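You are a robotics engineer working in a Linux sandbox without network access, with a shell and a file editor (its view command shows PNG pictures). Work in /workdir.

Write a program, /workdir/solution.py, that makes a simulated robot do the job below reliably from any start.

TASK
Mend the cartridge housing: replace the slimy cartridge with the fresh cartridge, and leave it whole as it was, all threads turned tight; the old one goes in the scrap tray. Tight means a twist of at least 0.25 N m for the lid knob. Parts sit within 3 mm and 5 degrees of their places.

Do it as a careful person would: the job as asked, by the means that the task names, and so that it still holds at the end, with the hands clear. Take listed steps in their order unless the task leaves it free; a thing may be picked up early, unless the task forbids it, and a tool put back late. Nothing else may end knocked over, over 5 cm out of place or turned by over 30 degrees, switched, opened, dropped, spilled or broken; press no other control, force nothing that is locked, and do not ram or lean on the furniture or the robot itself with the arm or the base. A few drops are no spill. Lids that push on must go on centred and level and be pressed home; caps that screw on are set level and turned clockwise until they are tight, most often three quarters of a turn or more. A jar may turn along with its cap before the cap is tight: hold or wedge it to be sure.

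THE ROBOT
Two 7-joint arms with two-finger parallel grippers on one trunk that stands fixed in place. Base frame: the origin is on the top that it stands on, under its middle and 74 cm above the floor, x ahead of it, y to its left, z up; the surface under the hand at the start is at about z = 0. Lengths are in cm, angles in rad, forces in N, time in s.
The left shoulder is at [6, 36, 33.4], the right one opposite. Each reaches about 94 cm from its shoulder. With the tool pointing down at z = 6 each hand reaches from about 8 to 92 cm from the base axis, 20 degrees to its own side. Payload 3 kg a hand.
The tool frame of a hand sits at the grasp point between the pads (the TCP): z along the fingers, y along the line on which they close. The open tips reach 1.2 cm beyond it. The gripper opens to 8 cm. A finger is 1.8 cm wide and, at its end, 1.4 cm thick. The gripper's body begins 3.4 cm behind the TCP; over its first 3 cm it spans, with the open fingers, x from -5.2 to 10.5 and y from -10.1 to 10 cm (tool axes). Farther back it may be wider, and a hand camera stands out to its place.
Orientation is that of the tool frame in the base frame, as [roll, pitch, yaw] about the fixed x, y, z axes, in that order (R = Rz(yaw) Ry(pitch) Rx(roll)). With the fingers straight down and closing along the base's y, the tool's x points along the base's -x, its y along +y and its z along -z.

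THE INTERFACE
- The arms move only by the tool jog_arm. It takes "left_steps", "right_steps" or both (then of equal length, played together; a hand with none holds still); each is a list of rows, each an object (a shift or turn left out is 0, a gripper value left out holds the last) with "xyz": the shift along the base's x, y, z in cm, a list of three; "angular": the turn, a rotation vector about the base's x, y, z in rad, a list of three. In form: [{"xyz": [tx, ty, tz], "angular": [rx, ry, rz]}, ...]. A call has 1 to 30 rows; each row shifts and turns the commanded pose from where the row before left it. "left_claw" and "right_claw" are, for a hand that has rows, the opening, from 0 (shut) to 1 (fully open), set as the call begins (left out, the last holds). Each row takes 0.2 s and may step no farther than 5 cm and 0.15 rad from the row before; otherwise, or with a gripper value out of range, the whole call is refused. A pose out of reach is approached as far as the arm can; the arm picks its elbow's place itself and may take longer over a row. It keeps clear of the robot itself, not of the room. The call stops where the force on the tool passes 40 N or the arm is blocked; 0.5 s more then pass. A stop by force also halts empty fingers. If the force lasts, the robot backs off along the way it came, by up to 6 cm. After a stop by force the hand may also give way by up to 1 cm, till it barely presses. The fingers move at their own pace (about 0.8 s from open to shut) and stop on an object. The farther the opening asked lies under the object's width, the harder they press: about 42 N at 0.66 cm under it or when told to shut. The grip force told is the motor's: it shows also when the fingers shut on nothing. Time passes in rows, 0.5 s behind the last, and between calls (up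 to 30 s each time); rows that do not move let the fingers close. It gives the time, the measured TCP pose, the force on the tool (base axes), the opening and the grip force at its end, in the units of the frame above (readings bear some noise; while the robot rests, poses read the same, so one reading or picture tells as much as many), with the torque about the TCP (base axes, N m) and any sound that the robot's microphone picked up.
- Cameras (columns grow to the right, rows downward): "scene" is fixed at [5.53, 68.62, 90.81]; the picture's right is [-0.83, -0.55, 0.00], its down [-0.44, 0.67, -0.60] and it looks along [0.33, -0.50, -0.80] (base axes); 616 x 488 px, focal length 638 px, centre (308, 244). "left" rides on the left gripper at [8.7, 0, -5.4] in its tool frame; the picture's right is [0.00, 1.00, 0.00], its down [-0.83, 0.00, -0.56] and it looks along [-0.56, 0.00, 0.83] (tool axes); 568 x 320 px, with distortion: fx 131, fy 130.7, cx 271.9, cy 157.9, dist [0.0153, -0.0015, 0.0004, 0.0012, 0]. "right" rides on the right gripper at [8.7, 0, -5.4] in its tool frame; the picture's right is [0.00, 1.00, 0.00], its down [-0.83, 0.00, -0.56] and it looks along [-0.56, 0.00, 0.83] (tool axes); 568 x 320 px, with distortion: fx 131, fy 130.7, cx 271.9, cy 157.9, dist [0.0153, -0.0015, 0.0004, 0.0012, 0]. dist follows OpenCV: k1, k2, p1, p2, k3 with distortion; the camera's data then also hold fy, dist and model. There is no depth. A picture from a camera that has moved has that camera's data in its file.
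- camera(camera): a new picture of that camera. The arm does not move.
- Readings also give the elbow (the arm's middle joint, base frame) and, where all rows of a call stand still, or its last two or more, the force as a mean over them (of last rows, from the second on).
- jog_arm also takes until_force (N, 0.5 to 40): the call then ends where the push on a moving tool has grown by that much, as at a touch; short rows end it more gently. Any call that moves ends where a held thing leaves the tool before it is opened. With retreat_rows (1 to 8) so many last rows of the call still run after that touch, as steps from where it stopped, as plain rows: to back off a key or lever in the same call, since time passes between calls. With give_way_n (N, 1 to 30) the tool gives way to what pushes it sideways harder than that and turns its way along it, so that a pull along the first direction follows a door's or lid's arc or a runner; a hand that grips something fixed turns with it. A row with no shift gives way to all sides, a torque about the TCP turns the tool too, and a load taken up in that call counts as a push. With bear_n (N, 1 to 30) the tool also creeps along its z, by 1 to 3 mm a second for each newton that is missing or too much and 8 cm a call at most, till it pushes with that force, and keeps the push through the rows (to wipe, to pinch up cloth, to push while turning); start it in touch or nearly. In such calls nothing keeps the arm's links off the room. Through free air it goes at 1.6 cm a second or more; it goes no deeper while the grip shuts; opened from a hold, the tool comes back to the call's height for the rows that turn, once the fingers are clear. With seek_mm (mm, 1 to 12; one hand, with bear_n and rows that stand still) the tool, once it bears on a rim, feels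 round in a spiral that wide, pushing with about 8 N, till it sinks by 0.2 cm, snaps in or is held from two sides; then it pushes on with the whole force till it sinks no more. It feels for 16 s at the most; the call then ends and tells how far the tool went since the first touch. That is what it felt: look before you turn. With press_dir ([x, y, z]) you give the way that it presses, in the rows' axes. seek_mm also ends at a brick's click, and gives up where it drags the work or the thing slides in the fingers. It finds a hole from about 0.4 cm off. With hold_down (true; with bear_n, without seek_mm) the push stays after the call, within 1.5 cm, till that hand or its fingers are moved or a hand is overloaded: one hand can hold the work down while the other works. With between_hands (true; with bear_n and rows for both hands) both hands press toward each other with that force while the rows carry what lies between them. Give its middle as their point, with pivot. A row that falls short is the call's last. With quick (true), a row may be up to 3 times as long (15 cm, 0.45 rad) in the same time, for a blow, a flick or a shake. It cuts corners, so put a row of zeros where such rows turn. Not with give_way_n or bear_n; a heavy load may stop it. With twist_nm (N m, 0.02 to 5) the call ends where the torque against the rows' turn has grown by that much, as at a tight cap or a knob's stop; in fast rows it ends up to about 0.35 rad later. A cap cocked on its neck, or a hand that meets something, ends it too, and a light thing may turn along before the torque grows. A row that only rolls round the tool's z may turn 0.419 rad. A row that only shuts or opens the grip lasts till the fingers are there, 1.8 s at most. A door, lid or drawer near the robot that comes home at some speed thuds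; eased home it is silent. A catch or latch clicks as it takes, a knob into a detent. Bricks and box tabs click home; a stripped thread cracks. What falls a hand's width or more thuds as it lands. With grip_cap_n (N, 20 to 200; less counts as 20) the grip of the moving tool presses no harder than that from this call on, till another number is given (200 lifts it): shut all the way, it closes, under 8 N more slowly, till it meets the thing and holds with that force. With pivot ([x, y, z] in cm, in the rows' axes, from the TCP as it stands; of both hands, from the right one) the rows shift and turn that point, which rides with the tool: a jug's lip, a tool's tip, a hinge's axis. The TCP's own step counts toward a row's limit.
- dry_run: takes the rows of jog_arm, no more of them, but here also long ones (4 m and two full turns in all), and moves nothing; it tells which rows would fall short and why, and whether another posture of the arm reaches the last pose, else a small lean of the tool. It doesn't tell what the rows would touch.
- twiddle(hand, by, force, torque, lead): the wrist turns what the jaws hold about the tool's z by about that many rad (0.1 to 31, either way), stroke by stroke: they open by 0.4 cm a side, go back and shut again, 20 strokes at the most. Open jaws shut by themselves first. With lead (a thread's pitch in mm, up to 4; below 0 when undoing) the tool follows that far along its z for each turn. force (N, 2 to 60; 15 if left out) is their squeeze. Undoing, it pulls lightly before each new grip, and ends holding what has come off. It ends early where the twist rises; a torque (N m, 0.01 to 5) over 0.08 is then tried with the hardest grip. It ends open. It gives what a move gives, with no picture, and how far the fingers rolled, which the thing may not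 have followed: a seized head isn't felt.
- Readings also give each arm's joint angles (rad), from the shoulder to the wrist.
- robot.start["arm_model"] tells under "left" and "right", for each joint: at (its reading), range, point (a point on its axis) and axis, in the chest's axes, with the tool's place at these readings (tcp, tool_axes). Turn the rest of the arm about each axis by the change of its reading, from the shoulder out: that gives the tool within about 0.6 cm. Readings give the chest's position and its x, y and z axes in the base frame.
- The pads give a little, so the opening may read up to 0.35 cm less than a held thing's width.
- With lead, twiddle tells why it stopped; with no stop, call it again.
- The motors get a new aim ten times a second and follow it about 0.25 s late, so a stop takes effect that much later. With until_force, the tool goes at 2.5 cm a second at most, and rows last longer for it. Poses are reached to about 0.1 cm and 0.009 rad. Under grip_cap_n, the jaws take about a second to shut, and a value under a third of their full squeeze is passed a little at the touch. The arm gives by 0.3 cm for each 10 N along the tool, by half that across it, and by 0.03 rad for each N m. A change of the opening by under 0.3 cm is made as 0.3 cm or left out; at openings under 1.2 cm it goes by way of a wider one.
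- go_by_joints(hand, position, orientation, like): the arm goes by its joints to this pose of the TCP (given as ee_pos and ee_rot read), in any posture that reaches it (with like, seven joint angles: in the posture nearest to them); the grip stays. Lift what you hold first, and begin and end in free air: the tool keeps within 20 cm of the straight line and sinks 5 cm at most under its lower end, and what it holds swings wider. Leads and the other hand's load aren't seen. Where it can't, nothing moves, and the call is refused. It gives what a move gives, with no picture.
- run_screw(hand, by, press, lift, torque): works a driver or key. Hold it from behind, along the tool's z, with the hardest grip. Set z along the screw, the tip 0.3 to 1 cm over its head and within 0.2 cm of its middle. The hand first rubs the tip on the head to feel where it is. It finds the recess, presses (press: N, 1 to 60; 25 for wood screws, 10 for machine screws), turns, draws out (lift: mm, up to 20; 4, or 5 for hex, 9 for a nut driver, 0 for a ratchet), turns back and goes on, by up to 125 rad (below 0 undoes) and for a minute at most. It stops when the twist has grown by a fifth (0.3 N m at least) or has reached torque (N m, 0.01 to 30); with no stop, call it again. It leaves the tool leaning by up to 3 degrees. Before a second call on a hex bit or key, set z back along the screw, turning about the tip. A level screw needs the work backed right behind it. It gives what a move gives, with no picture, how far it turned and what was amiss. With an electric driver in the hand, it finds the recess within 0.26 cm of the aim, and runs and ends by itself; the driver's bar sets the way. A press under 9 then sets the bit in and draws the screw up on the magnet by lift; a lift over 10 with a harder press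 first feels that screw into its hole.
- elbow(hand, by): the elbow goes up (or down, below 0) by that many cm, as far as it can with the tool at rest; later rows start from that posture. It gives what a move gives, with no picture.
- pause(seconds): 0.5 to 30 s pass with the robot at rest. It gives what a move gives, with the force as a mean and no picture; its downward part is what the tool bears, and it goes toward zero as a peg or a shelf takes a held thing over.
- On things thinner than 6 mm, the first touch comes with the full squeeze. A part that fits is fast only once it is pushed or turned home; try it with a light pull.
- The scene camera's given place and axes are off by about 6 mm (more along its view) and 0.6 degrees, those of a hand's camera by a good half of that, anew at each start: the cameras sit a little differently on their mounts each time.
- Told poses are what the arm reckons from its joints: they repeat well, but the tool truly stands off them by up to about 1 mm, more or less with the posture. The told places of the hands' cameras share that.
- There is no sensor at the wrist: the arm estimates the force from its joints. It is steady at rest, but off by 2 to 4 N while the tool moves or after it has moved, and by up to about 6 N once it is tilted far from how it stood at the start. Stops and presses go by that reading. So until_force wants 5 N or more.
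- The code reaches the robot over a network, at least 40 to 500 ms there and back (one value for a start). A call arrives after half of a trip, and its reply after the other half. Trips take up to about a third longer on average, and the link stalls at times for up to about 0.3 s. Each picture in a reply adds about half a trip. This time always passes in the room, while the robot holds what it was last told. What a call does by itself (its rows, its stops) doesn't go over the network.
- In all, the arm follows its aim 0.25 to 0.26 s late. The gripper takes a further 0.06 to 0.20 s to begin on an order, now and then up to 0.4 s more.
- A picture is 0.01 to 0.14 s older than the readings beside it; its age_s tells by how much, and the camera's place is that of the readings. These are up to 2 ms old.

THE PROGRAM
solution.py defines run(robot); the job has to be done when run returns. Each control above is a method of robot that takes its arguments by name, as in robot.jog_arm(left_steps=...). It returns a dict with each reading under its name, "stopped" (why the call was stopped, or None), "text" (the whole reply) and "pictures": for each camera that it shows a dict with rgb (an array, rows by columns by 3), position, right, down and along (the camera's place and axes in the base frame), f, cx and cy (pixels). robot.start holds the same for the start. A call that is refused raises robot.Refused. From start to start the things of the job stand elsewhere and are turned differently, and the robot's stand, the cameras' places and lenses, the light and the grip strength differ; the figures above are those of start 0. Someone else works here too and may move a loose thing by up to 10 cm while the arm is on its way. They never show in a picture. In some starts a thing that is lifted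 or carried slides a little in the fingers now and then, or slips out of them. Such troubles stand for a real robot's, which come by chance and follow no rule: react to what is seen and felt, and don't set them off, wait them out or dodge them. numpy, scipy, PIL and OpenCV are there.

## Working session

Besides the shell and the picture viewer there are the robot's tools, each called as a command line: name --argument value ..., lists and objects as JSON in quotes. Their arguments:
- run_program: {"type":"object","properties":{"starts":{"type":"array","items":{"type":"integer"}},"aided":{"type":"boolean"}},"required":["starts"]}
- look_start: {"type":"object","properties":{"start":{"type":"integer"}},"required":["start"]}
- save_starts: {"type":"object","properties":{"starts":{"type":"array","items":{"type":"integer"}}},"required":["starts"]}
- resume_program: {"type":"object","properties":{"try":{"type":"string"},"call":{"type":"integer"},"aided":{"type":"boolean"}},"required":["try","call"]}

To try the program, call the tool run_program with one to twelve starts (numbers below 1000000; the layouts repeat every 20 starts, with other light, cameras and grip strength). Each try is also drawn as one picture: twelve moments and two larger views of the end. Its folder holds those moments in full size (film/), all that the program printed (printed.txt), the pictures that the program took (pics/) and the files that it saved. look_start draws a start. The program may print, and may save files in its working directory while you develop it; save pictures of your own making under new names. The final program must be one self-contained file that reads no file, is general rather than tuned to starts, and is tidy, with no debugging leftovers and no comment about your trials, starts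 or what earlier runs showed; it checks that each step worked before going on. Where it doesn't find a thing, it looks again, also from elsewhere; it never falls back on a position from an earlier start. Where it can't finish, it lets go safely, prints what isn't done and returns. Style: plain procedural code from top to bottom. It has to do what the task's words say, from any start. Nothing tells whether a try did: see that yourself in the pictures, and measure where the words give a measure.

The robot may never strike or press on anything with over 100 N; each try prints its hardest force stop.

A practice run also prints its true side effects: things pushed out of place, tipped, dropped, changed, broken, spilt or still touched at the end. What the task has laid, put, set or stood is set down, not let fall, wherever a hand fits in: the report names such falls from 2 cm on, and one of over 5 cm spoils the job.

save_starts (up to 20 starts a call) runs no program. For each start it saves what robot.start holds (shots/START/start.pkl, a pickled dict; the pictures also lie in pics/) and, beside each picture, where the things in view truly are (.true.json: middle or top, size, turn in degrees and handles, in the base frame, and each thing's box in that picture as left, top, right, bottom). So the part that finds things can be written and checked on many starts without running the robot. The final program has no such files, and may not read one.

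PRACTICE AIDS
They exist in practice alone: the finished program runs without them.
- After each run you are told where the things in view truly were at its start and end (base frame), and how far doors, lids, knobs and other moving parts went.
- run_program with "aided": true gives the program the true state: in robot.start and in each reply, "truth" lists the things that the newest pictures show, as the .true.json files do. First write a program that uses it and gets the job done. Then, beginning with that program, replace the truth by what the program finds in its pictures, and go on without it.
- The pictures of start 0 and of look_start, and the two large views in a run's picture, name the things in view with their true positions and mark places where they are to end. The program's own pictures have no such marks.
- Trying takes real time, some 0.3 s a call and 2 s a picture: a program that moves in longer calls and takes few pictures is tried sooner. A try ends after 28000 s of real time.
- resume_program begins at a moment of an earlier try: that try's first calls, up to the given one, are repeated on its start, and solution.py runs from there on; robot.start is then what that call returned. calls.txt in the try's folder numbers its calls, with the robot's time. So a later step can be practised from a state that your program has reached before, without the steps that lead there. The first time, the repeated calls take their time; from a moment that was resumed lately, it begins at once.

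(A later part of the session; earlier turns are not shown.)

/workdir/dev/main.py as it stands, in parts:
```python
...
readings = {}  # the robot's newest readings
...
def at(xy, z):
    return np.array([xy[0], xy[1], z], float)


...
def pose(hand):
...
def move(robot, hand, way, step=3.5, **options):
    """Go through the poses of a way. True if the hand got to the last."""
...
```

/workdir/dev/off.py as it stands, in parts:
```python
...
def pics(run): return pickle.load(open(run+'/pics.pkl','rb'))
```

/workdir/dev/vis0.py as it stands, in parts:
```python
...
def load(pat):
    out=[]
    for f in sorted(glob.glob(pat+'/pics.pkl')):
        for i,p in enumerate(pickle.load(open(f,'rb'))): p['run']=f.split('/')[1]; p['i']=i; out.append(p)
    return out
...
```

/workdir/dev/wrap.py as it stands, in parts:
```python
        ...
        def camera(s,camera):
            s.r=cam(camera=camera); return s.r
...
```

```bash
cd /workdir; sed -n 430,900p dev/main.py
```

```text
    """Match a part's silhouette to some pictures: its foot, its axis and the share that matches."""
    masks = [(coloured(picture, kind) | (coloured(picture, 'dark') & (kind != 'knob'))).astype(np.uint8)
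             for picture in pictures]
    seen = [picture['open'].astype(np.uint8) for picture in pictures]

    def counts(guess, tilt):
        foot, up = resting(kind, place + [guess[0], guess[1], guess[3]], guess[2], tilt)
        drawn = [silhouette(picture, kind, foot, up) for picture in pictures]
        return [sum(cv2.countNonZero(a & b) for a, b in zip(drawn, layers)) for layers in (masks, seen)]

    def mismatch(guess, tilt):
        hits, area = counts(guess, tilt)
        return (area - 2 * hits) / size + 0.05 * abs(guess[3])

    def improved(guess, tilt, effort):
        simplex = guess + np.vstack([np.zeros(4), np.diag([0.6, 0.6, 0.3, 0.2])])
        found = minimize(mismatch, guess, (tilt,), 'Nelder-Mead', options={'initial_simplex': simplex, 'maxfev': effort})
        return found.fun, found.x, tilt

    size = max(counts(np.zeros(4), 0.0)[1], 1)
    fits = [improved(np.array([0.0, 0.0, toward, 0.0]), tilt, 40) for tilt in np.radians(PARTS[kind]['rests'])
            for toward in (TURN[::9] if np.sin(tilt) > 0.1 else [0.0])]
    fits = [improved(guess, tilt, 150) for _, guess, tilt in sorted(fits, key=lambda fit: fit[0])[:4]]
    _, guess, tilt = min(fits, key=lambda fit: fit[0])
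    hits, area = counts(guess, tilt)
    return (*resting(kind, place + [guess[0], guess[1], guess[3]], guess[2], tilt), hits / max(area, 1))


def tray_outline(picture, foot):
    """The foot of the square tray near a place, or None."""
    yellow = (sample(picture, coloured(picture, 'tray'), plane(3.0)) > 0.5) & (apart(GRID, foot) < 12.5)
    if not yellow.any():
        return None
    middle, sides, _ = cv2.minAreaRect(GRID[yellow].astype(np.float32))
    return (at(middle, 0.0), 0.0) if 12.5 < min(sides) and max(sides) < 17.5 else None


# Finding things

def view_from(robot, hand, xy, heights, lean=LEAN, liked_yaw=None, back=0.0):
    """A picture with the camera above a point, or back from there, from the lowest height that leaves room."""
    targets = [(at(xy, z) + back * heading(yaw) - attitude(yaw, lean).apply(CAMERA_IN_TOOL), yaw, lean)
               for z in heights for yaw in yaws(hand, xy)]
    go(robot, hand, targets, liked_yaw)
    return snap(robot, hand)


def look_at(robot, hand, kind, liked_yaw=None, back=0.0):
    low = 36.0 if kind == 'tray' or apart(where[kind], where['tank']) < 8 else PARTS[kind]['height'] + 17.0
    return view_from(robot, hand, where[kind], (low, low + 10.0), LEAN, liked_yaw, back)


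def overview(robot, again=False):
    """Two pictures of the whole table; when looking again, from other places."""
    places = ((32.0, -34.0), (30.0, 4.0)) if again else ((42.0, -24.0), (40.0, 8.0))
    return [view_from(robot, 'right', xy, (54.0,), 0.35, 0.0) for xy in places]


def survey(robot):
    """Find the housing by its knob, the fresh cartridge and the tray, and map the other clutter."""
    pictures = []
    for again in (False, True):
        pictures += overview(robot, again)
        seen = {kind: sighting(pictures, kind, z)
                for kind, z in (('knob', PARTS['knob']['seat']), ('fresh cartridge', 0.0), ('tray', 0.0))}
        if min(score for score, _ in seen.values()) > 0.55:
            break
    for kind, (score, foot) in seen.items():
        if score < 0.2:
            raise Stuck('the %s is not to be seen' % kind)
        where[kind] = foot
    mounted.extend(['old cartridge', 'lid', 'knob'])
    note_housing(where['knob'])
    busy = np.min([clutter_in(picture) for picture in pictures], axis=0)
    # What is neither table nor a known thing counts as a heap with steep sides.
    busy = cv2.dilate(busy, disc(2.0))
    room['clutter'] = np.minimum(4.5 * CELL * cv2.distanceTransform(busy, cv2.DIST_L2, 5), 27.0)


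def clutter_in(picture):
    """The cells where a picture shows neither bare table nor a known thing; small gaps are closed."""
    odd = sample(picture, picture['open'] & ~coloured(picture, 'table'), plane(0.0)) > 0.5
    eye = picture['position']
    for kind, radius, top in (('tank', 13.0, 6.0), ('tank', 8.0, 21.0), ('fresh cartridge', 6.0, 12.5),
                              ('tray', 11.0, 3.0)):
        for scale in eye[2] / (eye[2] - np.linspace(0.0, top, 6)):
            odd &= apart(GRID, eye + (where[kind] - eye) * scale) > radius * scale
    odd = cv2.morphologyEx(cv2.medianBlur(odd.astype(np.uint8), 7), cv2.MORPH_CLOSE, disc(7.0))
    return odd | (sample(picture, picture['open'], plane(0.0)) < 0.5)


def note_housing(xy):
    where['tank'] = at(xy, 0.0)
    for kind in mounted:
        where[kind] = at(xy, PARTS[kind]['seat'])


def best_guess(pictures, kind, reach):
    """The score and the place of the best match within reach of where a thing was."""
    near = apart(GRID, where[kind]) < reach
    if kind in mounted or kind == 'tank':
        return sighting(pictures, kind, PARTS[kind]['seat'], near)
    from_tank = apart(GRID, where['tank'])
    guesses = [sighting(pictures, kind, 0.0, near & (from_tank > 8.0) & (room['clutter'] < 9.0))]
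    if kind != 'tray':
        guesses.append(sighting(pictures, kind, PARTS[kind]['seat'], near & (from_tank < 3.0)))
    return max(guesses, key=lambda guess: guess[0])


def measure(picture, kind, foot):
    return tray_outline(picture, foot) if kind == 'tray' else outline(picture, kind, foot)


def top_part():
    return mounted[-1] if mounted and mounted[-1] in ('knob', 'lid') else 'tank'


def calibrate(robot, hand):
    """Measure the error of a hand's camera: seen from three sides, the housing must stay put."""
    kind = top_part()
    for _ in range(3):
        terms, seen = [], []
        for turn in (-1.1, 0.0, 1.1):
            picture = look_at(robot, hand, kind, bearing(hand, where['tank']) + turn)
            score, foot = best_guess([picture], kind, 13.0)
            fit = measure(picture, kind, foot) if score > 0.3 else None
            if fit:
                note_housing(fit[0])
                tool = Rotation.from_euler('xyz', readings[hand + '_ee_rot']).as_matrix()
                terms.append(np.hstack([np.eye(3, 2), -tool]))
                seen.append(fit[0] - [0, 0, PARTS[kind]['seat']])
        if len(seen) == 3:
            fit, miss = np.linalg.lstsq(np.vstack(terms), np.hstack(seen), rcond=None)[:2]
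            if len(miss) and miss[0] < 0.2 ** 2:
                camera_shift[hand] = fit[2:]
                note_housing(fit[:2])
                return
    raise Stuck('the housing cannot be measured')


def find(robot, kind, hand=None):
    """Measure a thing from straight above, looking elsewhere if it has gone. True if it stands upright."""
    searches = misses = 0
    for _ in range(10):
        eye = hand or hand_for(where[kind])
        if eye not in camera_shift:
            calibrate(robot, eye)
        picture = look_at(robot, eye, kind)
        score, foot = best_guess([picture], kind, 25.0)
        if score < 0.3:
            if searches == 2:
                break
            score, foot = best_guess(overview(robot, searches > 0), kind, 200.0)
            searches += 1
            if score > 0.15:
                where[kind] = foot
            continue
        fit = measure(picture, kind, foot)
        if fit is None or fit[0][2] < -0.6:
            where[kind] = foot
            misses += 1
            if misses == 3:
                return False
            continue
        foot, lobe[kind] = fit
        if kind != 'tray' and apart(foot, where['tray']) < 6.0 and foot[2] < 1.0:
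            foot[2] = TRAY_FLOOR
        foot[2] = next((z for z in (0.0, PARTS[kind]['seat']) if abs(foot[2] - z) < 0.3), foot[2])
        if kind in mounted or kind == 'tank':
            note_housing(foot)
        where[kind] = foot
        if apart(foot, picture['position']) < 1.5:
            return True
    raise Stuck('the %s is not to be found' % kind)


def study(robot, hand, kind):
    """Look at a fallen part from three sides. Notes its foot and tells its axis."""
    pictures = [look_at(robot, hand, kind, bearing(hand, where[kind]) + MIDDLE_YAW[hand] + turn, 9.0)
                for turn in (-1.5, 0.0, 1.5)]
    foot, up, share = lie_of(pictures, kind, at(where[kind], 0.0))
    if share < 0.7:
        return None
    where[kind] = foot
    return up


def free_spot(hand, kind):
    """A bare place near the housing where a hand can set a part aside."""
    busy = room['clutter'] > 0
    for name, foot in where.items():
        if name != kind:
            busy = busy | (apart(GRID, foot) < PARTS[name]['radius'] + (3.0 if name == 'tank' else 0.0))
    if kind != 'fresh cartridge':
        busy = busy | (off_line(GRID, where['fresh cartridge'], where['tank']) < 3.0)
    free = CELL * cv2.distanceTransform((~busy).astype(np.uint8), cv2.DIST_L2, 5) - PARTS[kind]['radius']
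    usable = (free > 2.0) & (GRID[..., 0] > 24) & (GRID[..., 0] < FAR_LIMIT - 16)
    if not usable.any():
        raise Stuck('there is no room to set the %s aside' % kind)
    cost = (apart(GRID, where['tank']) + 4 * np.maximum(6.0 - free, 0) + 2 * awkwardness(hand, GRID)
            + 6 * np.maximum(36.0 - apart(GRID, SHOULDER[hand]), 0))
    return at(GRID[usable][np.argmin(cost[usable])], 0.0)


# Handling things

def grip_pose(kind, foot, up, yaw, lean, aside=0.14):
    """The hand's pose on a part. A leaning hand keeps a little aside, for the tank's rod."""
    return foot + up * PARTS[kind]['grip'] + heading(yaw) * aside * lean, yaw, lean


def grips(hand, kind, up):
    """The yaws and leans at which a hand can take a part with this axis."""
    part, foot = PARTS[kind], where[kind]
    if abs(up[2]) < 0.99:
        choice = yaws(hand, foot, np.arctan2(up[1], up[0]), np.pi)
    else:
        choice = yaws(hand, foot, lobe[kind] + np.pi / 6, np.pi / 3) if kind == 'knob' else yaws(hand, foot)
    return [(yaw, np.clip(np.arctan2(up @ heading(yaw), up[2]) + lean, *part['swing']))
            for yaw in choice for lean in part['leans'][:1 if on_housing(foot) else None]]


def reach_for(robot, hand, targets, kind, opening):
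    """Lower the open hand to the best of some poses on a part. True if it got there."""
    park(robot, other(hand))
    start = pose(hand)
    way = best_way(robot, hand, targets,
                   lambda target: way_over(start, target) + [target, raised(target, target[0][2] + 22.0)],
                   kind, bearing(hand, where['tank']) if kind in ('knob', 'lid') else start[1])
    if way is None:
        park(robot, hand)
        return False
    if move(robot, hand, way[:2], **{hand + '_claw': opening / 8.0}):
        feel_down(robot, hand, way[2])
        if np.linalg.norm(pose(hand)[0] - way[2][0]) < 0.5:
            return True
    barred.append(way[2])
    return False


def surround(robot, hand, kind, up=UP):
    """Put the open fingers round a part that has just been measured. True if they got there."""
    foot = where[kind]
    targets = [grip_pose(kind, foot, up, yaw, lean, 0.7) for yaw, lean in grips(hand, kind, up)]
    if not reach_for(robot, hand, targets, kind, 6.4 if on_housing(foot) and 'cartridge' in kind else 7.2):
        return False
    move(robot, hand, [grip_pose(kind, foot, up, *pose(hand)[1:])])
    return True


def turn_knob(robot, hand, sense, **options):
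    """Turn the knob up (-1) or down (1) its rod till it stops. Tells why it did."""
    for _ in range(9):
        place, yaw, _ = pose(hand)
        move(robot, hand, [(at(place, PARTS['knob']['seat'] + PARTS['knob']['grip'] + 0.2), yaw, 0.0)])
        readings.update(robot.twiddle(hand=hand, by=7 * sense, force=20, lead=1.25 * sense, **options))
        if readings['stopped'] and (sense > 0 or 'come off' in readings['stopped']):
            return readings['stopped']
    return ''


def pick(robot, hand, kind, up):
    """Grip a part that has just been measured; the knob is undone from its rod. True if it is held."""
    if surround(robot, hand, kind, up):
        if kind != 'knob' or not on_housing(where[kind]) or turn_knob(robot, hand, -1):
            jaws(robot, hand, 0.0)
            if holds(hand):
                return True
    let_go(robot, hand)
    return False


def let_go(robot, hand):
    if readings[hand + '_finger_gap'] < 6.0:
        jaws(robot, hand, 6.4)
    place, yaw, lean = pose(hand)
    move(robot, hand, [(place + heading(yaw) * 0.7 * lean + [0, 0, 5.0], yaw, lean)], 2.0)


def carry_way(kind, start, target):
    """The way of a held part up, across and down to the target."""
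    part = PARTS[kind]
    sweep = part['radius'] + 2.0 + part['grip'] * min(abs(target[2] - start[2]), 1.0)
    z = max(tallest(start[0], target[0], sweep, kind) + part['grip'] + 1.8,
            tallest(start[0], target[0], 13.0, kind) + 2.0, start[0][2] + 2.0)
    return [raised(start, z), raised(target, z), target]


def lower(robot, hand, target):
    """Lower a held part till it rests. Tells how far above the target that is."""
    place, yaw, lean = target
    if feel_down(robot, hand, (place + [0, 0, 2.0], yaw, lean)) and holds(hand):
        feel_down(robot, hand, (place - [0, 0, 1.0], yaw, lean), 0.25)
    return pose(hand)[0][2] - place[2]


def set_down(robot, hand, kind, goal, skew):
    """Take a held part, which leans by skew more than the hand, to a goal. True if it rests there."""
    start = pose(hand)
    lean = np.clip(-skew, *PARTS[kind]['swing'])
    targets = [grip_pose(kind, *resting(kind, goal, yaw, lean + skew), yaw, lean) for yaw in yaws(hand, goal, start[1])]
    way = best_way(robot, hand, targets, lambda target: carry_way(kind, start, target), kind, start[1])
    if way is None or not move(robot, hand, way[:-1], 3.0) or not holds(hand):
        return False
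    high = lower(robot, hand, way[-1])
    if not on_housing(goal):
        return holds(hand) and high < 1.8
    if 0.35 < high < 2.5 and holds(hand):
        readings.update(robot.jog_arm(**{hand + '_steps': [STILL] * 3}, bear_n=10, seek_mm=4, press_dir=[0, 0, -1]))
        high = pose(hand)[0][2] - way[-1][0][2]
    return holds(hand) and -0.6 < high < 0.45


def deliver(robot, hand, kind, goal, up):
    """Leave a held part at a goal, or else in a free place. True if it was left at the goal."""
    x, _, z = attitude(*pose(hand)[1:]).inv().apply(up)
    for attempt in range(4):
        spot = free_spot(hand, kind) if attempt else goal
        done = set_down(robot, hand, kind, spot, np.arctan2(-x, -z))
        if done or not holds(hand):
            where[kind] = spot.copy() if done else at(pose(hand)[0], 0.0)
            let_go(robot, hand)
            return done and not attempt
        if spot[2] == 0.0:
            room['clutter'][apart(GRID, spot) < PARTS[kind]['radius']] = 6.0
    raise Stuck('the %s cannot be set down' % kind)


def shift(robot, hand, kind, goal, up=UP):
    """Take a measured part to a goal. True if it was left there."""
    if not pick(robot, hand, kind, up):
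        return False
    if kind in mounted:
        mounted.remove(kind)
    return deliver(robot, hand, kind, goal, up)


def find_upright(robot, kind, hand=None):
    """Measure a thing. A part that has fallen over is first stood up in a free place."""
    for _ in range(7):
        if find(robot, kind, hand):
            return
        if 'shape' in PARTS[kind] and kind not in mounted:
            helper = hand_for(where[kind])
            up = study(robot, helper, kind)
            if up is not None and not (kind == 'lid' and up[2] < 0):
                shift(robot, helper, kind, free_spot(helper, kind), up)
    raise Stuck('the %s does not stand upright' % kind)


# The steps of the job

def set_aside(robot, kind):
    for _ in range(6):
        find_upright(robot, kind)
        if where[kind][2] < 0.2 and apart(where[kind], where['tank']) > PARTS[kind]['radius'] + 9.0:
            return
        hand = hand_for(where[kind])
        shift(robot, hand, kind, free_spot(hand, kind))
    raise Stuck('the %s cannot be taken off' % kind)


def scrap(robot, kind):
    for _ in range(6):
        find_upright(robot, 'tray')
        hand = hand_for(where['tray'] if on_housing(where[kind]) else where[kind])
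        find_upright(robot, kind, hand)
        if apart(where[kind], where['tray']) < 3.2 and where[kind][2] < 1.0:
            return
        if not shift(robot, hand, kind, where['tray'] + [0, 0, TRAY_FLOOR]):
            find_upright(robot, kind)
    raise Stuck('the %s cannot be put into the tray' % kind)


def seat(robot, kind):
    """Put a part into its place in the housing; the knob comes to rest on the start of its thread."""
    slack = THREAD if kind == 'knob' else 0.0
    for _ in range(6):
        hand = hand_for(where[kind])
        find_upright(robot, top_part(), hand)
        goal = at(where['tank'], PARTS[kind]['seat'] + slack)
        find_upright(robot, kind)
        done = shift(robot, hand_for(where[kind]), kind, goal)
        find_upright(robot, kind, hand if done else None)
        if apart(where[kind], goal) < 0.25 + slack / 2 and abs(where[kind][2] - goal[2]) <= slack:
            return
        if kind != 'fresh cartridge' and on_housing(where[kind]):
            set_aside(robot, kind)
    raise Stuck('the %s does not go into its place' % kind)


def tighten(robot, hand, kind):
    """Run the knob down its rod. True if a further twist no longer moves it and it sits on the lid."""
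    tight = False
    for _ in range(3):
        if not find(robot, kind, hand) or not on_housing(where[kind]):
            return False
        if tight:
            return where[kind][2] == PARTS[kind]['seat']
        if surround(robot, hand, kind) and turn_knob(robot, hand, 1, torque=0.5):
            readings.update(robot.twiddle(hand=hand, by=0.6, force=20, lead=1.25, torque=0.45))
            tight = 'torque asked for' in (readings['stopped'] or '') and readings['fingers rolled'] < 0.25
        let_go(robot, hand)
    return False


def fit(robot, kind):
    for _ in range(3):
        seat(robot, kind)
        if kind != 'knob' or tighten(robot, 'right', kind):
            mounted.append(kind)
            return
        set_aside(robot, kind)
    raise Stuck('the %s does not turn tight' % kind)


def run(robot):
    readings.update(robot.start)
    steps = [('take the knob off', set_aside, 'knob'), ('take the lid off', set_aside, 'lid'),
             ('scrap the old cartridge', scrap, 'old cartridge'), ('put the fresh cartridge in', fit, 'fresh cartridge'),
             ('put the lid on', fit, 'lid'), ('turn the knob tight', fit, 'knob')]
    try:
        survey(robot)
        while steps:
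            _, action, kind = steps[0]
            action(robot, kind)
            steps.pop(0)
        print('Done: the fresh cartridge is in, the knob is tight and the old cartridge is in the tray.')
    except (Stuck, robot.Refused) as trouble:
        print('Stopped: %s. Not done: %s.' % (trouble, ', '.join(words for words, _, _ in steps)))
    for hand in ('left', 'right'):
        try:
            if holds(hand):
                place, yaw, lean = pose(hand)
                feel_down(robot, hand, (at(place, 1.0), yaw, lean))
                let_go(robot, hand)
            park(robot, hand)
        except (Stuck, robot.Refused) as trouble:
            print('The %s hand is not parked: %s.' % (hand, trouble))
```

```bash
cd /workdir; cat dev/wrap.py dev/drops.py dev/g.sh dev/off.py dev/pm.py; ls runs; ls dev
```

```text
# ---- dev wrapper
import pickle, traceback, time as _time
LOG=open('log.txt','w'); PICS=[]; DEPTH=[0]
NAME={'knob':'lid knob','fresh cartridge':'fresh cartridge','old cartridge':'slimy cartridge','lid':'housing lid','tank':'housing tank','tray':'scrap tray'}
def _f(x):
    if isinstance(x,np.ndarray): return str(np.round(x,2).tolist()) if x.size<8 else 'arr'
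    if isinstance(x,(float,np.floating)): return '%.2f'%x
    if isinstance(x,dict): return 'pic' if 'rgb' in x else '{..}'
    if isinstance(x,(list,tuple)): return '('+','.join(_f(y) for y in x[:6])+')' if len(x)<9 else '[%d]'%len(x)
    if callable(x) or hasattr(x,'jog_arm'): return ''
    return str(x)
def log(*a): LOG.write('%6.1f '%readings.get('time',0)+' '*DEPTH[0]+' '.join(str(x) for x in a)+'\n'); LOG.flush()
def tr(kind):
    for x in readings.get('truth') or []:
        if x['name']==NAME.get(kind): return x
def _trace(name,pre=False):
    fn=globals().get(name)
    if fn is None: return
    def w(*a,**k):
        if pre: log('>',name,*[_f(x) for x in a])
        DEPTH[0]+=1
        try: r=fn(*a,**k)
        finally: DEPTH[0]-=1
        extra=''
        if name in('find',):
            t=tr(a[1]); extra='where %s'%_f(where[a[1]])
            if t: extra+=' err %s tilt %s'%(_f(where[a[1]]-np.array(t['centre'][:2]+t['foot_top_z'][:1])),t['tilt'])
        if name=='calibrate': extra=_f(camera_shift[a[1]])
        if name=='study' and r is not None:
            t=tr(a[2]); extra='foot %s tilt %.0f'%(_f(where[a[2]]),np.degrees(np.arccos(r[2])))
            if t: extra+=' centre err %s true tilt %s'%(_f(where[a[2]]+r*PARTS[a[2]]['height']/2-t['centre']),t['tilt'])
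        if name in('feel_down','move','jaws','pick','set_down','lower','turn_knob','surround'):
            h=a[1]; extra='at %s j56 %s gap %s F %s %s %s'%(_f(pose(h)),readings[h+'_joint angles'][4:6],readings[h+'_finger_gap'],readings[h+'_contact_force'],(readings['stopped'] or '')[:110],readings.get('heard') or '')
        if name=='move' and r: return r
        log(name,*([] if pre else [_f(x) for x in a if not(name=='best_way' and isinstance(x,list))]),'->',_f(r),extra)
        return r
    globals()[name]=w
for n in ('find','calibrate','pick','set_down','shift','set_aside','scrap','fit','survey','study','turn_over','seat','tighten','surround'): _trace(n,True)
for n in ('best_guess','measure','best_way','feel_down','move','lower','free_spot','turn_knob','lie_of'): _trace(n)
_in_reach=in_reach
def in_reach(robot,hand,way):
    r=_in_reach(robot,hand,way)
    if not r: log('unreachable',_f(way[-1]))
    return r
_snap=snap
def snap(robot,hand):
    cam=robot.camera
    class R:
        def camera(s,camera):
            s.r=cam(camera=camera); return s.r
    q=R(); p=_snap(q,hand); readings['truth']=q.r.get('truth')
    raw=dict(q.r['pictures'][hand]); raw['position']=p['position']
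    PICS.append({'tag':'t%.0f'%readings['time'],'hand':hand,'pic':raw,'truth':q.r.get('truth'),'pos':readings[hand+'_ee_pos'],'rot':readings[hand+'_ee_rot']})
    log('snap',len(PICS)-1,hand,_f(p['position']),_f(pose(hand)[1]))
    return p
_set_down=set_down
DROPS={}
RNG=[None]
def set_down(robot,hand,kind,goal,skew):
    key=(kind,bool(on_housing(goal)))
    if DROPS.get(key,0)>0 and abs(skew+pose(hand)[2])<0.1:
        DROPS[key]-=1
        start=pose(hand); way=carry_way(kind,start,grip_pose(kind,goal,UP,start[1],start[2]))
        a,b=way[0][0],way[1][0]; L=np.linalg.norm(b-a); d=RNG[0].uniform(*DROP_AT[kind]); fr=min(d/L,1) if not key[1] else max(1-d/L,0)
        if move(robot,hand,[way[0],(a+(b-a)*fr,start[1],start[2])],3.0):
            jaws(robot,hand,8.0); print('t%.0f DROP %s at %.1f from the housing'%(readings['time'],kind,apart(pose(hand)[0],where['tank'])))
        return False
    r=_set_down(robot,hand,kind,goal,skew)
    if not r: print('t%.0f set_down %s failed, holds %s, at %s, %.1f from the housing'%(readings['time'],kind,holds(hand),_f(pose(hand)[0]),apart(pose(hand)[0],where['tank'])))
    return r
_study=study
def study(robot,hand,kind):
    r=_study(robot,hand,kind); t=tr(kind)
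    print('t%.0f study %s tilt %s true %s'%(readings['time'],kind,None if r is None else round(np.degrees(np.arccos(r[2]))),t and (t['tilt'],t['centre'])))
    return r
_run=run
def run(robot):
    RNG[0]=np.random.default_rng(int(robot.start['pictures']['scene']['rgb'].sum()))
    _el=robot.elbow
    def el(**k):
        log('ELBOW',k,readings[k['hand']+'_elbow'],_f(pose(k['hand']))); return _el(**k)
    _jog=robot.jog_arm
    def jog(**k):
        r=_jog(**k)
        if 'blocked' in (r['stopped'] or ''): print('t%.0f %s'%(r['time'],r['stopped'][:100]))
        return r
    class Rb:
        def __getattr__(s,n): return el if n=='elbow' else jog if n=='jog_arm' else getattr(robot,n)
    try: _run(Rb()); print('end t%.0f'%readings['time'])
    except Exception: print(traceback.format_exc()[-900:])
    finally:
        pickle.dump(PICS,open('pics.pkl','wb')); pickle.dump({'where':where,'room':room,'shift':camera_shift,'mounted':mounted},open('state.pkl','wb'))

# ---- drops
DROPS.update({('knob',False):1,('knob',True):2,('old cartridge',False):1,('fresh cartridge',True):1})
DROP_AT={'knob':(0.5,16),'lid':(1,14),'old cartridge':(2,11),'fresh cartridge':(2,11)}
g () 
{ 
    echo "== $1";
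    awk -v a=$2 -v b=$3 '$1>=a && $1<=b' runs/$R"_start"$1/log.txt | grep -v -E "snap|best_guess|measure|feel_down" | sed 's/stopped in row [0-9]* (\(right\|left\) hand)://; s/the force on the tool changed.*/TOUCH/; s/; the comm.*//' | awk '/unreachable/{n++; if(n<4)print; next}{if(n>3)print "   ..."n; n=0; print}' | cut -c1-250
}
# offline helpers: replay stored pictures through main.py's snap
import sys,pickle,glob,re,numpy as np,cv2
sys.path.insert(0,'/workdir/dev'); import main as M
from vis0 import tile,T
np.set_printoptions(suppress=True,linewidth=200,precision=2)
def pic(p):
    class R:
        def camera(s,camera): return {'pictures':{camera:p['pic']}}
    M.readings[p['hand']+'_ee_rot']=p['rot']; k=dict(M.camera_shift); M.camera_shift.clear()
    r=M.snap(R(),p['hand']); M.camera_shift.update(k); return r
def pics(run): return pickle.load(open(run+'/pics.pkl','rb'))
import sys,pickle,cv2,numpy as np
# pm.py out cols scale tags(comma or all) runs...
out,cols,sc,tags=sys.argv[1],int(sys.argv[2]),float(sys.argv[3]),sys.argv[4]
runs=sys.argv[5:]; crop=None
if runs[0].startswith('crop='): crop=[int(x) for x in runs[0][5:].split(',')]; runs=runs[1:]
ims=[]
for r in runs:
    for i,p in enumerate(pickle.load(open(r+'/pics.pkl','rb'))):
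        if tags=='all' or p['tag'] in tags.split(',') or str(i) in tags.split(','):
            im=p['pic']['rgb'][...,::-1].copy()
            if crop: im=im[crop[1]:crop[3],crop[0]:crop[2]]
            im=cv2.resize(im,None,fx=sc,fy=sc,interpolation=cv2.INTER_CUBIC if sc>1 else cv2.INTER_AREA)
            cv2.putText(im,'%s %d %s'%(r.rstrip('/').split('start')[-1],i,p['tag']),(4,14),0,0.5,(0,255,255),1); ims.append(im)
H,W=ims[0].shape[:2]; rows=-(-len(ims)//cols)
M=np.zeros((rows*H,cols*W,3),np.uint8)
for k,i in enumerate(ims): M[k//cols*H:k//cols*H+H,k%cols*W:k%cols*W+W]=cv2.resize(i,(W,H))
cv2.imwrite(out,M)
002_start0
003_start0
004_start0
005_start0
006_start0
007_start0
008_start0
009_start0
010_start0
011_start0
012_start0
013_start0
013_start1
013_start2
013_start20
013_start3
013_start7
014_start0
014_start5
015_start0
015_start5
015_start8
016_start12
016_start4
017_start0
017_start1
017_start10
017_start14
017_start2
017_start3
017_start5
017_start6
017_start7
017_start9
018_start11
018_start13
018_start15
018_start16
018_start17
018_start18
018_start19
018_start21
018_start24
018_start25
018_start26
018_start8
019_start0
019_start10
019_start3
019_start7
020_start0
020_start1
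020_start10
020_start11
020_start13
020_start15
020_start16
020_start17
020_start2
020_start3
020_start7
020_start8
021_start3
022_start3
023_start0
023_start1
023_start10
023_start12
023_start14
023_start18
023_start19
023_start4
023_start5
023_start6
023_start8
023_start9
024_start1
025_start0
025_start1
025_start11
025_start13
025_start15
025_start16
025_start2
025_start3
025_start4
025_start5
025_start7
025_start9
026_start0
a1.py
a2.py
drops.py
e1.py
e10.py
e11.py
e12.py
e2.py
e3.py
e4.py
e5.py
e6.py
e7.py
e8.py
e9.py
f.sh
g.sh
lib.py
main.py
main_v1.py
mont.py
motion.py
off.py
pm.py
pr.sh
vis0.py
wrap.py
```

```bash
cd /workdir; . dev/g.sh; R=025; g 15 120 260; cat runs/025_start15/printed.txt; ls runs/025_start15 runs/025_start15/film
```

```text
== 15
 176.1    turn_knob  right -1 -> it has come off its thread and is still held at ([29.96, -0.11, 21.22],4.25,-0.00) j56 [0.044, 0.703] gap 4.37 F [-0.1, 0.3, -1.2] it has come off its thread and is still held 
 177.4   pick -> True at ([29.96, -0.11, 21.21],4.25,-0.00) j56 [0.044, 0.702] gap 4.37 F [-0.1, 0.3, -1.1]  
 182.5  shift -> False 
 182.5  > find  knob None
 182.5   best_way  right  None 4.25 -> (([31.94, -5.02, 28.51],4.25,0.00),([29.37, -3.48, 26.22],2.62,0.71),([29.37, -3.48, 26.22],2.62,0.71)) 
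 187.5    ELBOW {'hand': 'right', 'by': 30} [-11.37, -29.11, 60.21] ([29.39, -3.46, 26.31],2.62,0.71)
 189.2   best_way  right  None 2.62 -> (([29.43, -3.47, 26.33],2.62,0.71),([27.39, 1.22, 26.22],2.62,0.71),([27.39, 1.22, 26.22],2.62,0.71)) 
 191.3  find -> True where [29.96, -0.08, 18.99] err [-0.04, -0.08, -0.01] tilt 0
 191.3  free_spot right knob -> [37.25, -17.5, 0.0] 
 191.3  > shift  right knob [37.25, -17.5, 0.0]
 191.3   > pick  right knob [0.0, 0.0, 1.0]
 191.3    > surround  right knob [0.0, 0.0, 1.0]
 191.3     best_way  right  knob 0.98 -> (([27.37, 1.22, 26.23],2.62,0.72),([29.96, -0.08, 24.79],1.12,0.00),([29.96, -0.08, 20.99],1.12,0.00),([29.96, -0.08, 42.99],1.12,0.00)) 
 200.0    surround -> True at ([29.98, -0.06, 20.97],1.12,-0.01) j56 [0.126, 0.693] gap 7.2 F [0.8, -0.1, 0.5]  
 219.6    turn_knob  right -1 -> it has come off its thread and is still held at ([29.77, -0.21, 21.19],4.33,-0.01) j56 [0.033, 0.712] gap 4.37 F [-0.2, -0.5, -1.4] it has come off its thread and is still held 
 221.0   pick -> True at ([29.77, -0.21, 21.19],4.33,-0.01) j56 [0.033, 0.712] gap 4.37 F [-0.3, -0.6, -1.2]  
 221.0   > set_down  right knob [37.25, -17.5, 0.0] 0.01
 221.0    best_way  right  knob 4.33 -> (([29.77, -0.21, 23.5],4.33,-0.01),([37.25, -17.5, 23.5],1.97,-0.01),([37.25, -17.5, 2.0],1.97,-0.01)) 
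 238.6      move  right (([37.25, -17.5, 1.0],1.97,-0.01)) 0.25 -> False at ([37.29, -17.49, 1.73],1.97,-0.01) j56 [-0.246, 0.026] gap 4.37 F [-1.3, 0.6, 0.2]  TOUCH
 239.7      move  right (([37.25, -17.5, 1.0],1.97,-0.01)) 0.25 -> False at ([37.29, -17.47, 1.74],1.97,-0.01) j56 [-0.239, 0.042] gap 4.37 F [-1.6, 0.4, 0.4]  TOUCH
 239.7    lower  right ([37.25, -17.5, 2.0],1.97,-0.01) -> -0.26 at ([37.29, -17.47, 1.74],1.97,-0.01) j56 [-0.239, 0.042] gap 4.37 F [-1.6, 0.4, 0.4]  TOUCH
 239.7   set_down -> True at ([37.29, -17.47, 1.74],1.97,-0.01) j56 [-0.239, 0.042] gap 4.37 F [-1.6, 0.4, 0.4]  TOUCH
 243.1  shift -> True 
 243.1  > find  knob None
 243.1   best_way  right  None 1.97 -> (([37.23, -17.49, 21.5],1.97,-0.01),([40.18, -16.72, 21.5],0.26,0.71),([40.18, -16.72, 10.02],0.26,0.71)) 
 254.4  find -> True where [37.24, -17.55, 0.0] err [-0.06, -0.15, 0.0] tilt 0
 254.4 set_aside -> None 
 254.4 > set_aside  lid
 254.4  > find  lid None
 254.4   best_way  right  None 0.26 -> (([40.16, -16.74, 22.7],0.26,0.71),([32.88, 0.68, 26.22],0.26,0.71),([32.88, 0.68, 26.22],0.26,0.71)) 
 257.9  find -> True where [29.7, -0.34, 12.7] err [-0.0, -0.14, 0.0] tilt 0
 257.9  free_spot right lid -> [50.75, -9.75, 0.0] 
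 257.9  > shift  right lid [50.75, -9.75, 0.0]
 257.9   > pick  right lid [0.0, 0.0, 1.0]
 257.9    > surround  right lid [0.0, 0.0, 1.0]
 257.9     best_way  right  lid 0.98 -> (([32.88, 0.68, 26.26],0.26,0.71),([29.7, -0.34, 22.7],1.05,0.00),([29.7, -0.34, 17.6],1.05,0.00),([29.7, -0.34, 39.6],1.05,0.00)) 
t337 DROP old cartridge at 8.5 from the housing
Stopped: the old cartridge is not to be found. Not done: scrap the old cartridge, put the fresh cartridge in, put the lid on, turn the knob tight.
end t394
runs/025_start15:
calls.txt
film
film.png
log.txt
pics
pics.pkl
printed.txt
solution.py
state.pkl

runs/025_start15/film:
00_0s.png
01_14s.png
02_25s.png
03_74s.png
04_154s.png
05_187s.png
06_236s.png
07_265s.png
08_296s.png
09_332s.png
10_372s.png
11_394s.png
```

```bash
cd /workdir; awk '{print}' runs/025_start15/calls.txt | cut -c1-260 | sed -n 70,135p
```

```text
70 267.8 s dry_run
71 271.2 s jog_arm
72 280.0 s jog_arm
73 283.0 s jog_arm
74 284.1 s jog_arm
75 285.9 s jog_arm
76 287.5 s jog_arm
77 287.7 s dry_run
78 293.1 s jog_arm
79 295.7 s jog_arm
80 295.8 s camera
81 301.1 s jog_arm
82 301.2 s dry_run
83 306.8 s jog_arm
84 306.9 s camera
85 307.1 s dry_run
86 310.5 s jog_arm
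87 310.6 s camera
88 310.9 s dry_run
89 313.9 s jog_arm
90 314.0 s camera
91 314.3 s dry_run
92 317.3 s jog_arm
93 317.4 s camera
94 317.6 s dry_run
95 319.2 s jog_arm
96 319.3 s camera
97 319.5 s dry_run
98 322.7 s jog_arm
99 322.8 s camera
100 323.0 s dry_run
101 324.8 s jog_arm
102 329.2 s jog_arm
103 330.4 s jog_arm
104 332.2 s jog_arm
105 335.4 s jog_arm
106 337.2 s jog_arm
107 338.8 s jog_arm
108 338.9 s dry_run
109 341.4 s jog_arm
110 343.5 s jog_arm
111 343.6 s camera
112 348.6 s jog_arm
113 348.7 s dry_run
114 352.7 s jog_arm
115 352.8 s camera
116 352.9 s dry_run
117 356.3 s jog_arm
118 356.4 s camera
119 362.2 s jog_arm
120 362.4 s dry_run
121 367.0 s jog_arm
122 367.1 s camera
123 371.8 s jog_arm
124 371.9 s dry_run
125 375.1 s jog_arm
126 375.2 s camera
127 375.4 s dry_run
128 379.2 s jog_arm
129 379.2 s camera
130 384.9 s jog_arm
131 385.0 s dry_run
132 389.6 s jog_arm
133 389.7 s camera
134 394.4 s jog_arm
```

```bash
cd /workdir; sed -n 20,52p runs/025_start15/calls.txt; . dev/g.sh; R=025; g 15 0 176; python3 - <<'E'
import pickle
for i,p in enumerate(pickle.load(open('runs/025_start15/pics.pkl','rb'))):
    t=[x for x in p['truth'] if x['name'] in('housing tank','lid knob')]
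    print(i,p['tag'],[(x['name'],x['centre'],x.get('turn'),x['tilt']) for x in t])
    if i==0: print(t)
E
```

```text
20 25.6 s camera
21 25.8 s dry_run
22 30.4 s jog_arm
23 32.9 s jog_arm
24 34.1 s jog_arm
25 35.3 s jog_arm
26 74.4 s twiddle
27 75.6 s jog_arm
28 114.1 s twiddle
29 115.3 s jog_arm
30 154.2 s twiddle
31 155.4 s jog_arm
32 176.1 s twiddle
33 177.4 s jog_arm
34 178.7 s jog_arm
35 180.9 s jog_arm
36 182.5 s jog_arm
37 182.7 s dry_run
38 187.5 s jog_arm
39 189.2 s elbow
40 189.3 s camera
41 189.5 s dry_run
42 191.3 s jog_arm
43 191.4 s camera
44 191.7 s dry_run
45 196.3 s jog_arm
46 198.8 s jog_arm
47 200.0 s jog_arm
48 201.2 s jog_arm
49 219.6 s twiddle
50 221.0 s jog_arm
51 221.1 s dry_run
52 226.9 s jog_arm
== 15
   0.0 > survey 
   4.6  best_way  right  None 0.00 -> (([49.7, -17.06, 42.78],-0.00,0.00),([48.32, -24.0, 45.94],0.00,0.35),([48.32, -24.0, 45.94],0.00,0.35)) 
   6.9  best_way  right  None 0.00 -> (([48.34, -24.05, 45.93],0.00,0.35),([46.32, 8.0, 45.94],0.00,0.35),([46.32, 8.0, 45.94],0.00,0.35)) 
  10.5 survey -> None 
  10.5 > set_aside  knob
  10.5  > find  knob None
  10.5   > calibrate  right
  10.5    best_way  right  None -0.12 -> (([46.33, 7.9, 45.94],0.00,0.35),([32.68, 0.53, 30.0],0.26,0.71),([32.68, 0.53, 26.22],0.26,0.71)) 
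  16.5    best_way  right  None 0.99 -> (([32.72, 0.59, 26.23],0.26,0.72),([31.24, 2.42, 26.22],1.05,0.71),([31.24, 2.42, 26.22],1.05,0.71)) 
  19.8    best_way  right  None 2.08 -> (([31.27, 2.4, 26.24],1.04,0.71),([28.36, 2.31, 26.22],2.09,0.71),([28.36, 2.31, 26.22],2.09,0.71)) 
  23.6   calibrate -> None [-0.34, 0.04, 0.02]
  23.6   best_way  right  None 2.09 -> (([28.37, 2.31, 26.18],2.09,0.72),([28.44, 2.53, 26.22],2.09,0.71),([28.44, 2.53, 26.22],2.09,0.71)) 
  25.5  find -> True where [29.95, -0.1, 18.5] err [-0.05, -0.1, 0.0] tilt 0
  25.5  free_spot right knob -> [37.25, -17.5, 0.0] 
  25.5  > shift  right knob [37.25, -17.5, 0.0]
  25.5   > pick  right knob [0.0, 0.0, 1.0]
  25.5    > surround  right knob [0.0, 0.0, 1.0]
  25.5     best_way  right  knob 0.98 -> (([28.46, 2.53, 26.25],2.09,0.72),([29.95, -0.1, 24.3],0.52,0.00),([29.95, -0.1, 20.5],0.52,0.00),([29.95, -0.1, 42.5],0.52,0.00)) 
  34.1    surround -> True at ([29.97, -0.09, 20.5],0.53,0.00) j56 [0.126, 0.688] gap 7.2 F [0.1, 0.7, 0.2]  
0 t7 [('lid knob', [30.0, 0.0, 19.9], None, 0)]
[{'name': 'lid knob', 'centre': [30.0, 0.0, 19.9], 'size': [5.1, 4.4, 2.8], 'yaw': -90.0, 'tilt': 0, 'foot_top_z': [18.5, 21.3]}]
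1 t10 [('lid knob', [30.0, 0.0, 19.9], None, 0)]
2 t16 [('lid knob', [30.0, 0.0, 19.9], None, 0), ('housing tank', [30.0, 0.0, 9.9], None, 0)]
3 t20 [('lid knob', [30.0, 0.0, 19.9], None, 0), ('housing tank', [30.0, 0.0, 9.9], None, 0)]
4 t24 [('lid knob', [30.0, 0.0, 19.9], None, 0), ('housing tank', [30.0, 0.0, 9.9], None, 0)]
5 t26 [('lid knob', [30.0, 0.0, 19.9], None, 0), ('housing tank', [30.0, 0.0, 9.9], None, 0)]
6 t189 [('lid knob', [30.0, 0.0, 20.4], None, 0), ('housing tank', [30.0, 0.0, 9.9], None, 0)]
7 t191 [('lid knob', [30.0, 0.0, 20.4], None, 0), ('housing tank', [30.0, 0.0, 9.9], None, 0)]
8 t254 [('lid knob', [37.3, -17.4, 1.4], None, 0), ('housing tank', [29.7, -0.2, 9.9], None, 0)]
9 t258 [('lid knob', [37.3, -17.4, 1.4], None, 0), ('housing tank', [29.7, -0.2, 9.9], None, 0)]
10 t296 [('lid knob', [37.3, -17.4, 1.4], None, 0), ('housing tank', [29.7, -0.2, 9.9], None, 0)]
11 t307 [('lid knob', [37.3, -17.4, 1.4], None, 0), ('housing tank', [29.7, -0.2, 9.9], None, 0)]
12 t310 [('lid knob', [37.3, -17.4, 1.4], None, 0), ('housing tank', [29.7, -0.2, 9.9], None, 0)]
13 t314 [('lid knob', [37.3, -17.4, 1.4], None, 0), ('housing tank', [29.7, -0.2, 9.9], None, 0)]
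14 t317 [('lid knob', [37.3, -17.4, 1.4], None, 0), ('housing tank', [29.7, -0.2, 9.9], None, 0)]
15 t319 [('lid knob', [37.3, -17.4, 1.4], None, 0), ('housing tank', [29.7, -0.2, 9.9], None, 0)]
16 t323 [('lid knob', [37.3, -17.4, 1.4], None, 0), ('housing tank', [29.7, -0.2, 9.9], None, 0)]
17 t344 [('lid knob', [37.3, -17.4, 1.4], None, 0), ('housing tank', [29.7, -0.2, 9.9], None, 0)]
18 t353 [('lid knob', [37.3, -17.4, 1.4], None, 0)]
19 t356 [('lid knob', [37.3, -17.4, 1.4], None, 0)]
20 t367 [('lid knob', [37.3, -17.4, 1.4], None, 0), ('housing tank', [29.7, -0.2, 9.9], None, 0)]
21 t375 [('lid knob', [37.3, -17.4, 1.4], None, 0)]
22 t379 [('lid knob', [37.3, -17.4, 1.4], None, 0), ('housing tank', [29.7, -0.2, 9.9], None, 0)]
23 t390 [('lid knob', [37.3, -17.4, 1.4], None, 0), ('housing tank', [29.7, -0.2, 9.9], None, 0)]
```

```bash
cd /workdir; python3 - <<'E'
import pickle
for i,p in enumerate(pickle.load(open('runs/025_start15/pics.pkl','rb'))):
    t=[x for x in p['truth'] if x['name'] in('housing tank','lid knob','housing lid')]
    print(i,p['tag'],[(x['name'],x['centre'],x.get('yaw'),x['tilt']) for x in t])
E
python3 dev/pm.py /tmp/a.png 3 1.0 5,6,7,9,10,11 runs/025_start15
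```

```text
0 t7 [('housing lid', [30.0, 0.0, 15.6], -90.0, 0), ('lid knob', [30.0, 0.0, 19.9], -90.0, 0)]
1 t10 [('housing lid', [30.0, 0.0, 15.6], -90.0, 0), ('lid knob', [30.0, 0.0, 19.9], -90.0, 0)]
2 t16 [('housing lid', [30.0, 0.0, 15.6], -90.0, 0), ('lid knob', [30.0, 0.0, 19.9], -90.0, 0), ('housing tank', [30.0, 0.0, 9.9], -90.0, 0)]
3 t20 [('housing lid', [30.0, 0.0, 15.6], -90.0, 0), ('lid knob', [30.0, 0.0, 19.9], -90.0, 0), ('housing tank', [30.0, 0.0, 9.9], -90.0, 0)]
4 t24 [('housing lid', [30.0, 0.0, 15.6], -90.0, 0), ('lid knob', [30.0, 0.0, 19.9], -90.0, 0), ('housing tank', [30.0, 0.0, 9.9], -90.0, 0)]
5 t26 [('housing lid', [30.0, 0.0, 15.6], -90.0, 0), ('lid knob', [30.0, 0.0, 19.9], -90.0, 0), ('housing tank', [30.0, 0.0, 9.9], -90.0, 0)]
6 t189 [('housing lid', [30.0, 0.0, 15.6], -90.0, 0), ('lid knob', [30.0, 0.0, 20.4], -56.0, 0), ('housing tank', [30.0, 0.0, 9.9], -90.0, 0)]
7 t191 [('housing lid', [30.0, 0.0, 15.6], -90.0, 0), ('lid knob', [30.0, 0.0, 20.4], -56.0, 0), ('housing tank', [30.0, 0.0, 9.9], -90.0, 0)]
8 t254 [('housing lid', [29.7, -0.2, 15.6], -40.0, 0), ('lid knob', [37.3, -17.4, 1.4], -9.0, 0), ('housing tank', [29.7, -0.2, 9.9], -40.0, 0)]
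9 t258 [('housing lid', [29.7, -0.2, 15.6], -40.0, 0), ('lid knob', [37.3, -17.4, 1.4], -9.0, 0), ('housing tank', [29.7, -0.2, 9.9], -40.0, 0)]
10 t296 [('housing lid', [50.8, -9.6, 2.9], -41.0, 0), ('lid knob', [37.3, -17.4, 1.4], -9.0, 0), ('housing tank', [29.7, -0.2, 9.9], -40.0, 0)]
11 t307 [('housing lid', [50.8, -9.6, 2.9], -41.0, 0), ('lid knob', [37.3, -17.4, 1.4], -9.0, 0), ('housing tank', [29.7, -0.2, 9.9], -40.0, 0)]
12 t310 [('housing lid', [50.8, -9.6, 2.9], -41.0, 0), ('lid knob', [37.3, -17.4, 1.4], -9.0, 0), ('housing tank', [29.7, -0.2, 9.9], -40.0, 0)]
13 t314 [('housing lid', [50.8, -9.6, 2.9], -41.0, 0), ('lid knob', [37.3, -17.4, 1.4], -9.0, 0), ('housing tank', [29.7, -0.2, 9.9], -40.0, 0)]
14 t317 [('housing lid', [50.8, -9.6, 2.9], -41.0, 0), ('lid knob', [37.3, -17.4, 1.4], -9.0, 0), ('housing tank', [29.7, -0.2, 9.9], -40.0, 0)]
15 t319 [('housing lid', [50.8, -9.6, 2.9], -41.0, 0), ('lid knob', [37.3, -17.4, 1.4], -9.0, 0), ('housing tank', [29.7, -0.2, 9.9], -40.0, 0)]
16 t323 [('housing lid', [50.8, -9.6, 2.9], -41.0, 0), ('lid knob', [37.3, -17.4, 1.4], -9.0, 0), ('housing tank', [29.7, -0.2, 9.9], -40.0, 0)]
17 t344 [('housing lid', [50.8, -9.6, 2.9], -41.0, 0), ('lid knob', [37.3, -17.4, 1.4], -9.0, 0), ('housing tank', [29.7, -0.2, 9.9], -40.0, 0)]
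18 t353 [('housing lid', [50.8, -9.6, 2.9], -41.0, 0), ('lid knob', [37.3, -17.4, 1.4], -9.0, 0)]
19 t356 [('housing lid', [50.8, -9.6, 2.9], -41.0, 0), ('lid knob', [37.3, -17.4, 1.4], -9.0, 0)]
20 t367 [('housing lid', [50.8, -9.6, 2.9], -41.0, 0), ('lid knob', [37.3, -17.4, 1.4], -9.0, 0), ('housing tank', [29.7, -0.2, 9.9], -40.0, 0)]
21 t375 [('housing lid', [50.8, -9.6, 2.9], -41.0, 0), ('lid knob', [37.3, -17.4, 1.4], -9.0, 0)]
22 t379 [('housing lid', [50.8, -9.6, 2.9], -41.0, 0), ('lid knob', [37.3, -17.4, 1.4], -9.0, 0), ('housing tank', [29.7, -0.2, 9.9], -40.0, 0)]
23 t390 [('housing lid', [50.8, -9.6, 2.9], -41.0, 0), ('lid knob', [37.3, -17.4, 1.4], -9.0, 0), ('housing tank', [29.7, -0.2, 9.9], -40.0, 0)]
```

View /tmp/a.png

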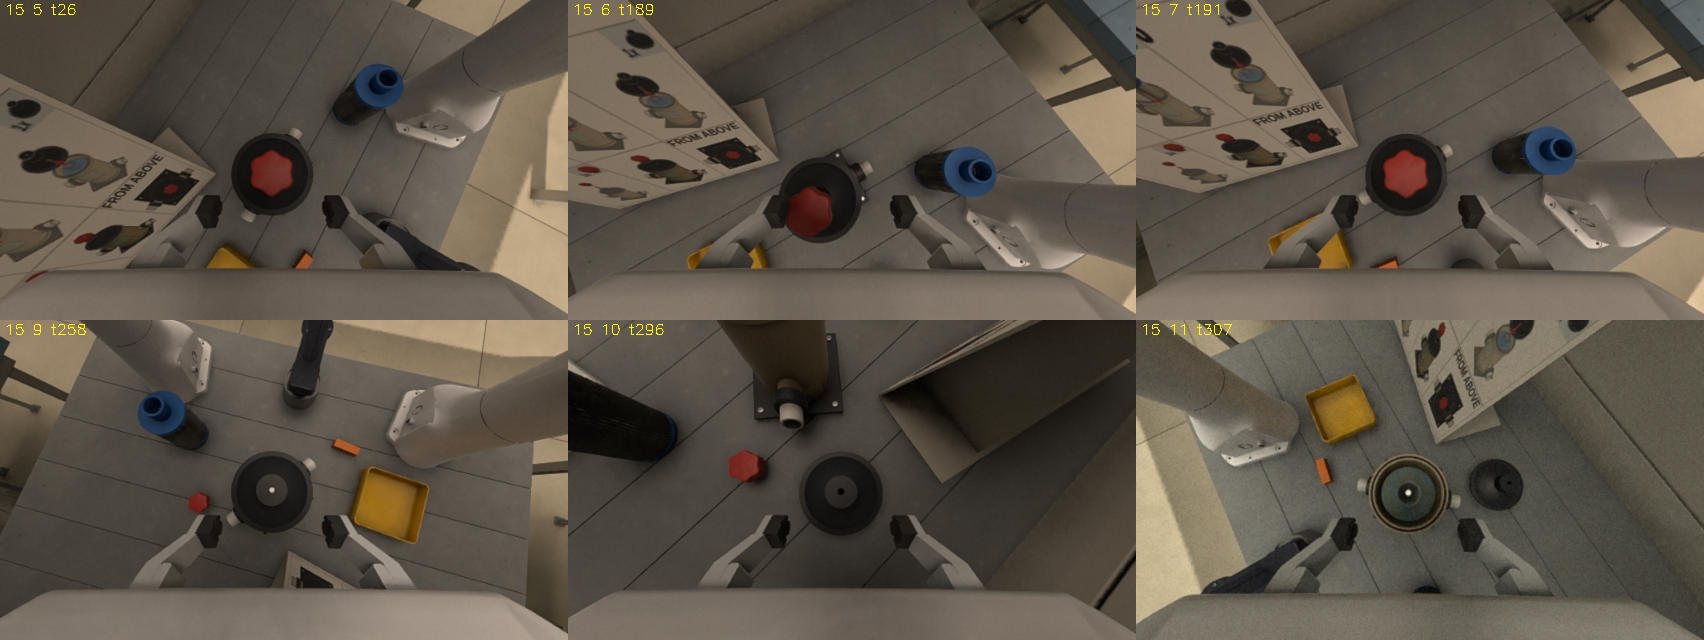

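```bash
cd /workdir; cat dev/main.py > solution.py; cat >> solution.py <<'E'

def run(robot):
    readings.update(robot.start)
    def st(tag):
        r=robot.camera(camera='right')
        print(tag,pose('right'),readings['right_finger_gap'],readings['right_contact_force'],readings.get('right_moment'),readings['stopped'],readings.get('fingers rolled'),[(x['name'],x['centre'],x['yaw']) for x in r['truth'] if x['name'] in('housing tank','lid knob','housing lid')])
    st('start')
    place,yaw,_=pose('right')
    move(robot,'right',[(at(place,20.7),yaw,0.0)]); st('low')
    for i in range(6):
        readings.update(robot.twiddle(hand='right',by=-0.6,force=20,lead=-1.25)); st('tw'); print(readings['text'][:600])
        if readings['stopped'] and 'come off' in readings['stopped']: break
E
```

```text
(no output)
```

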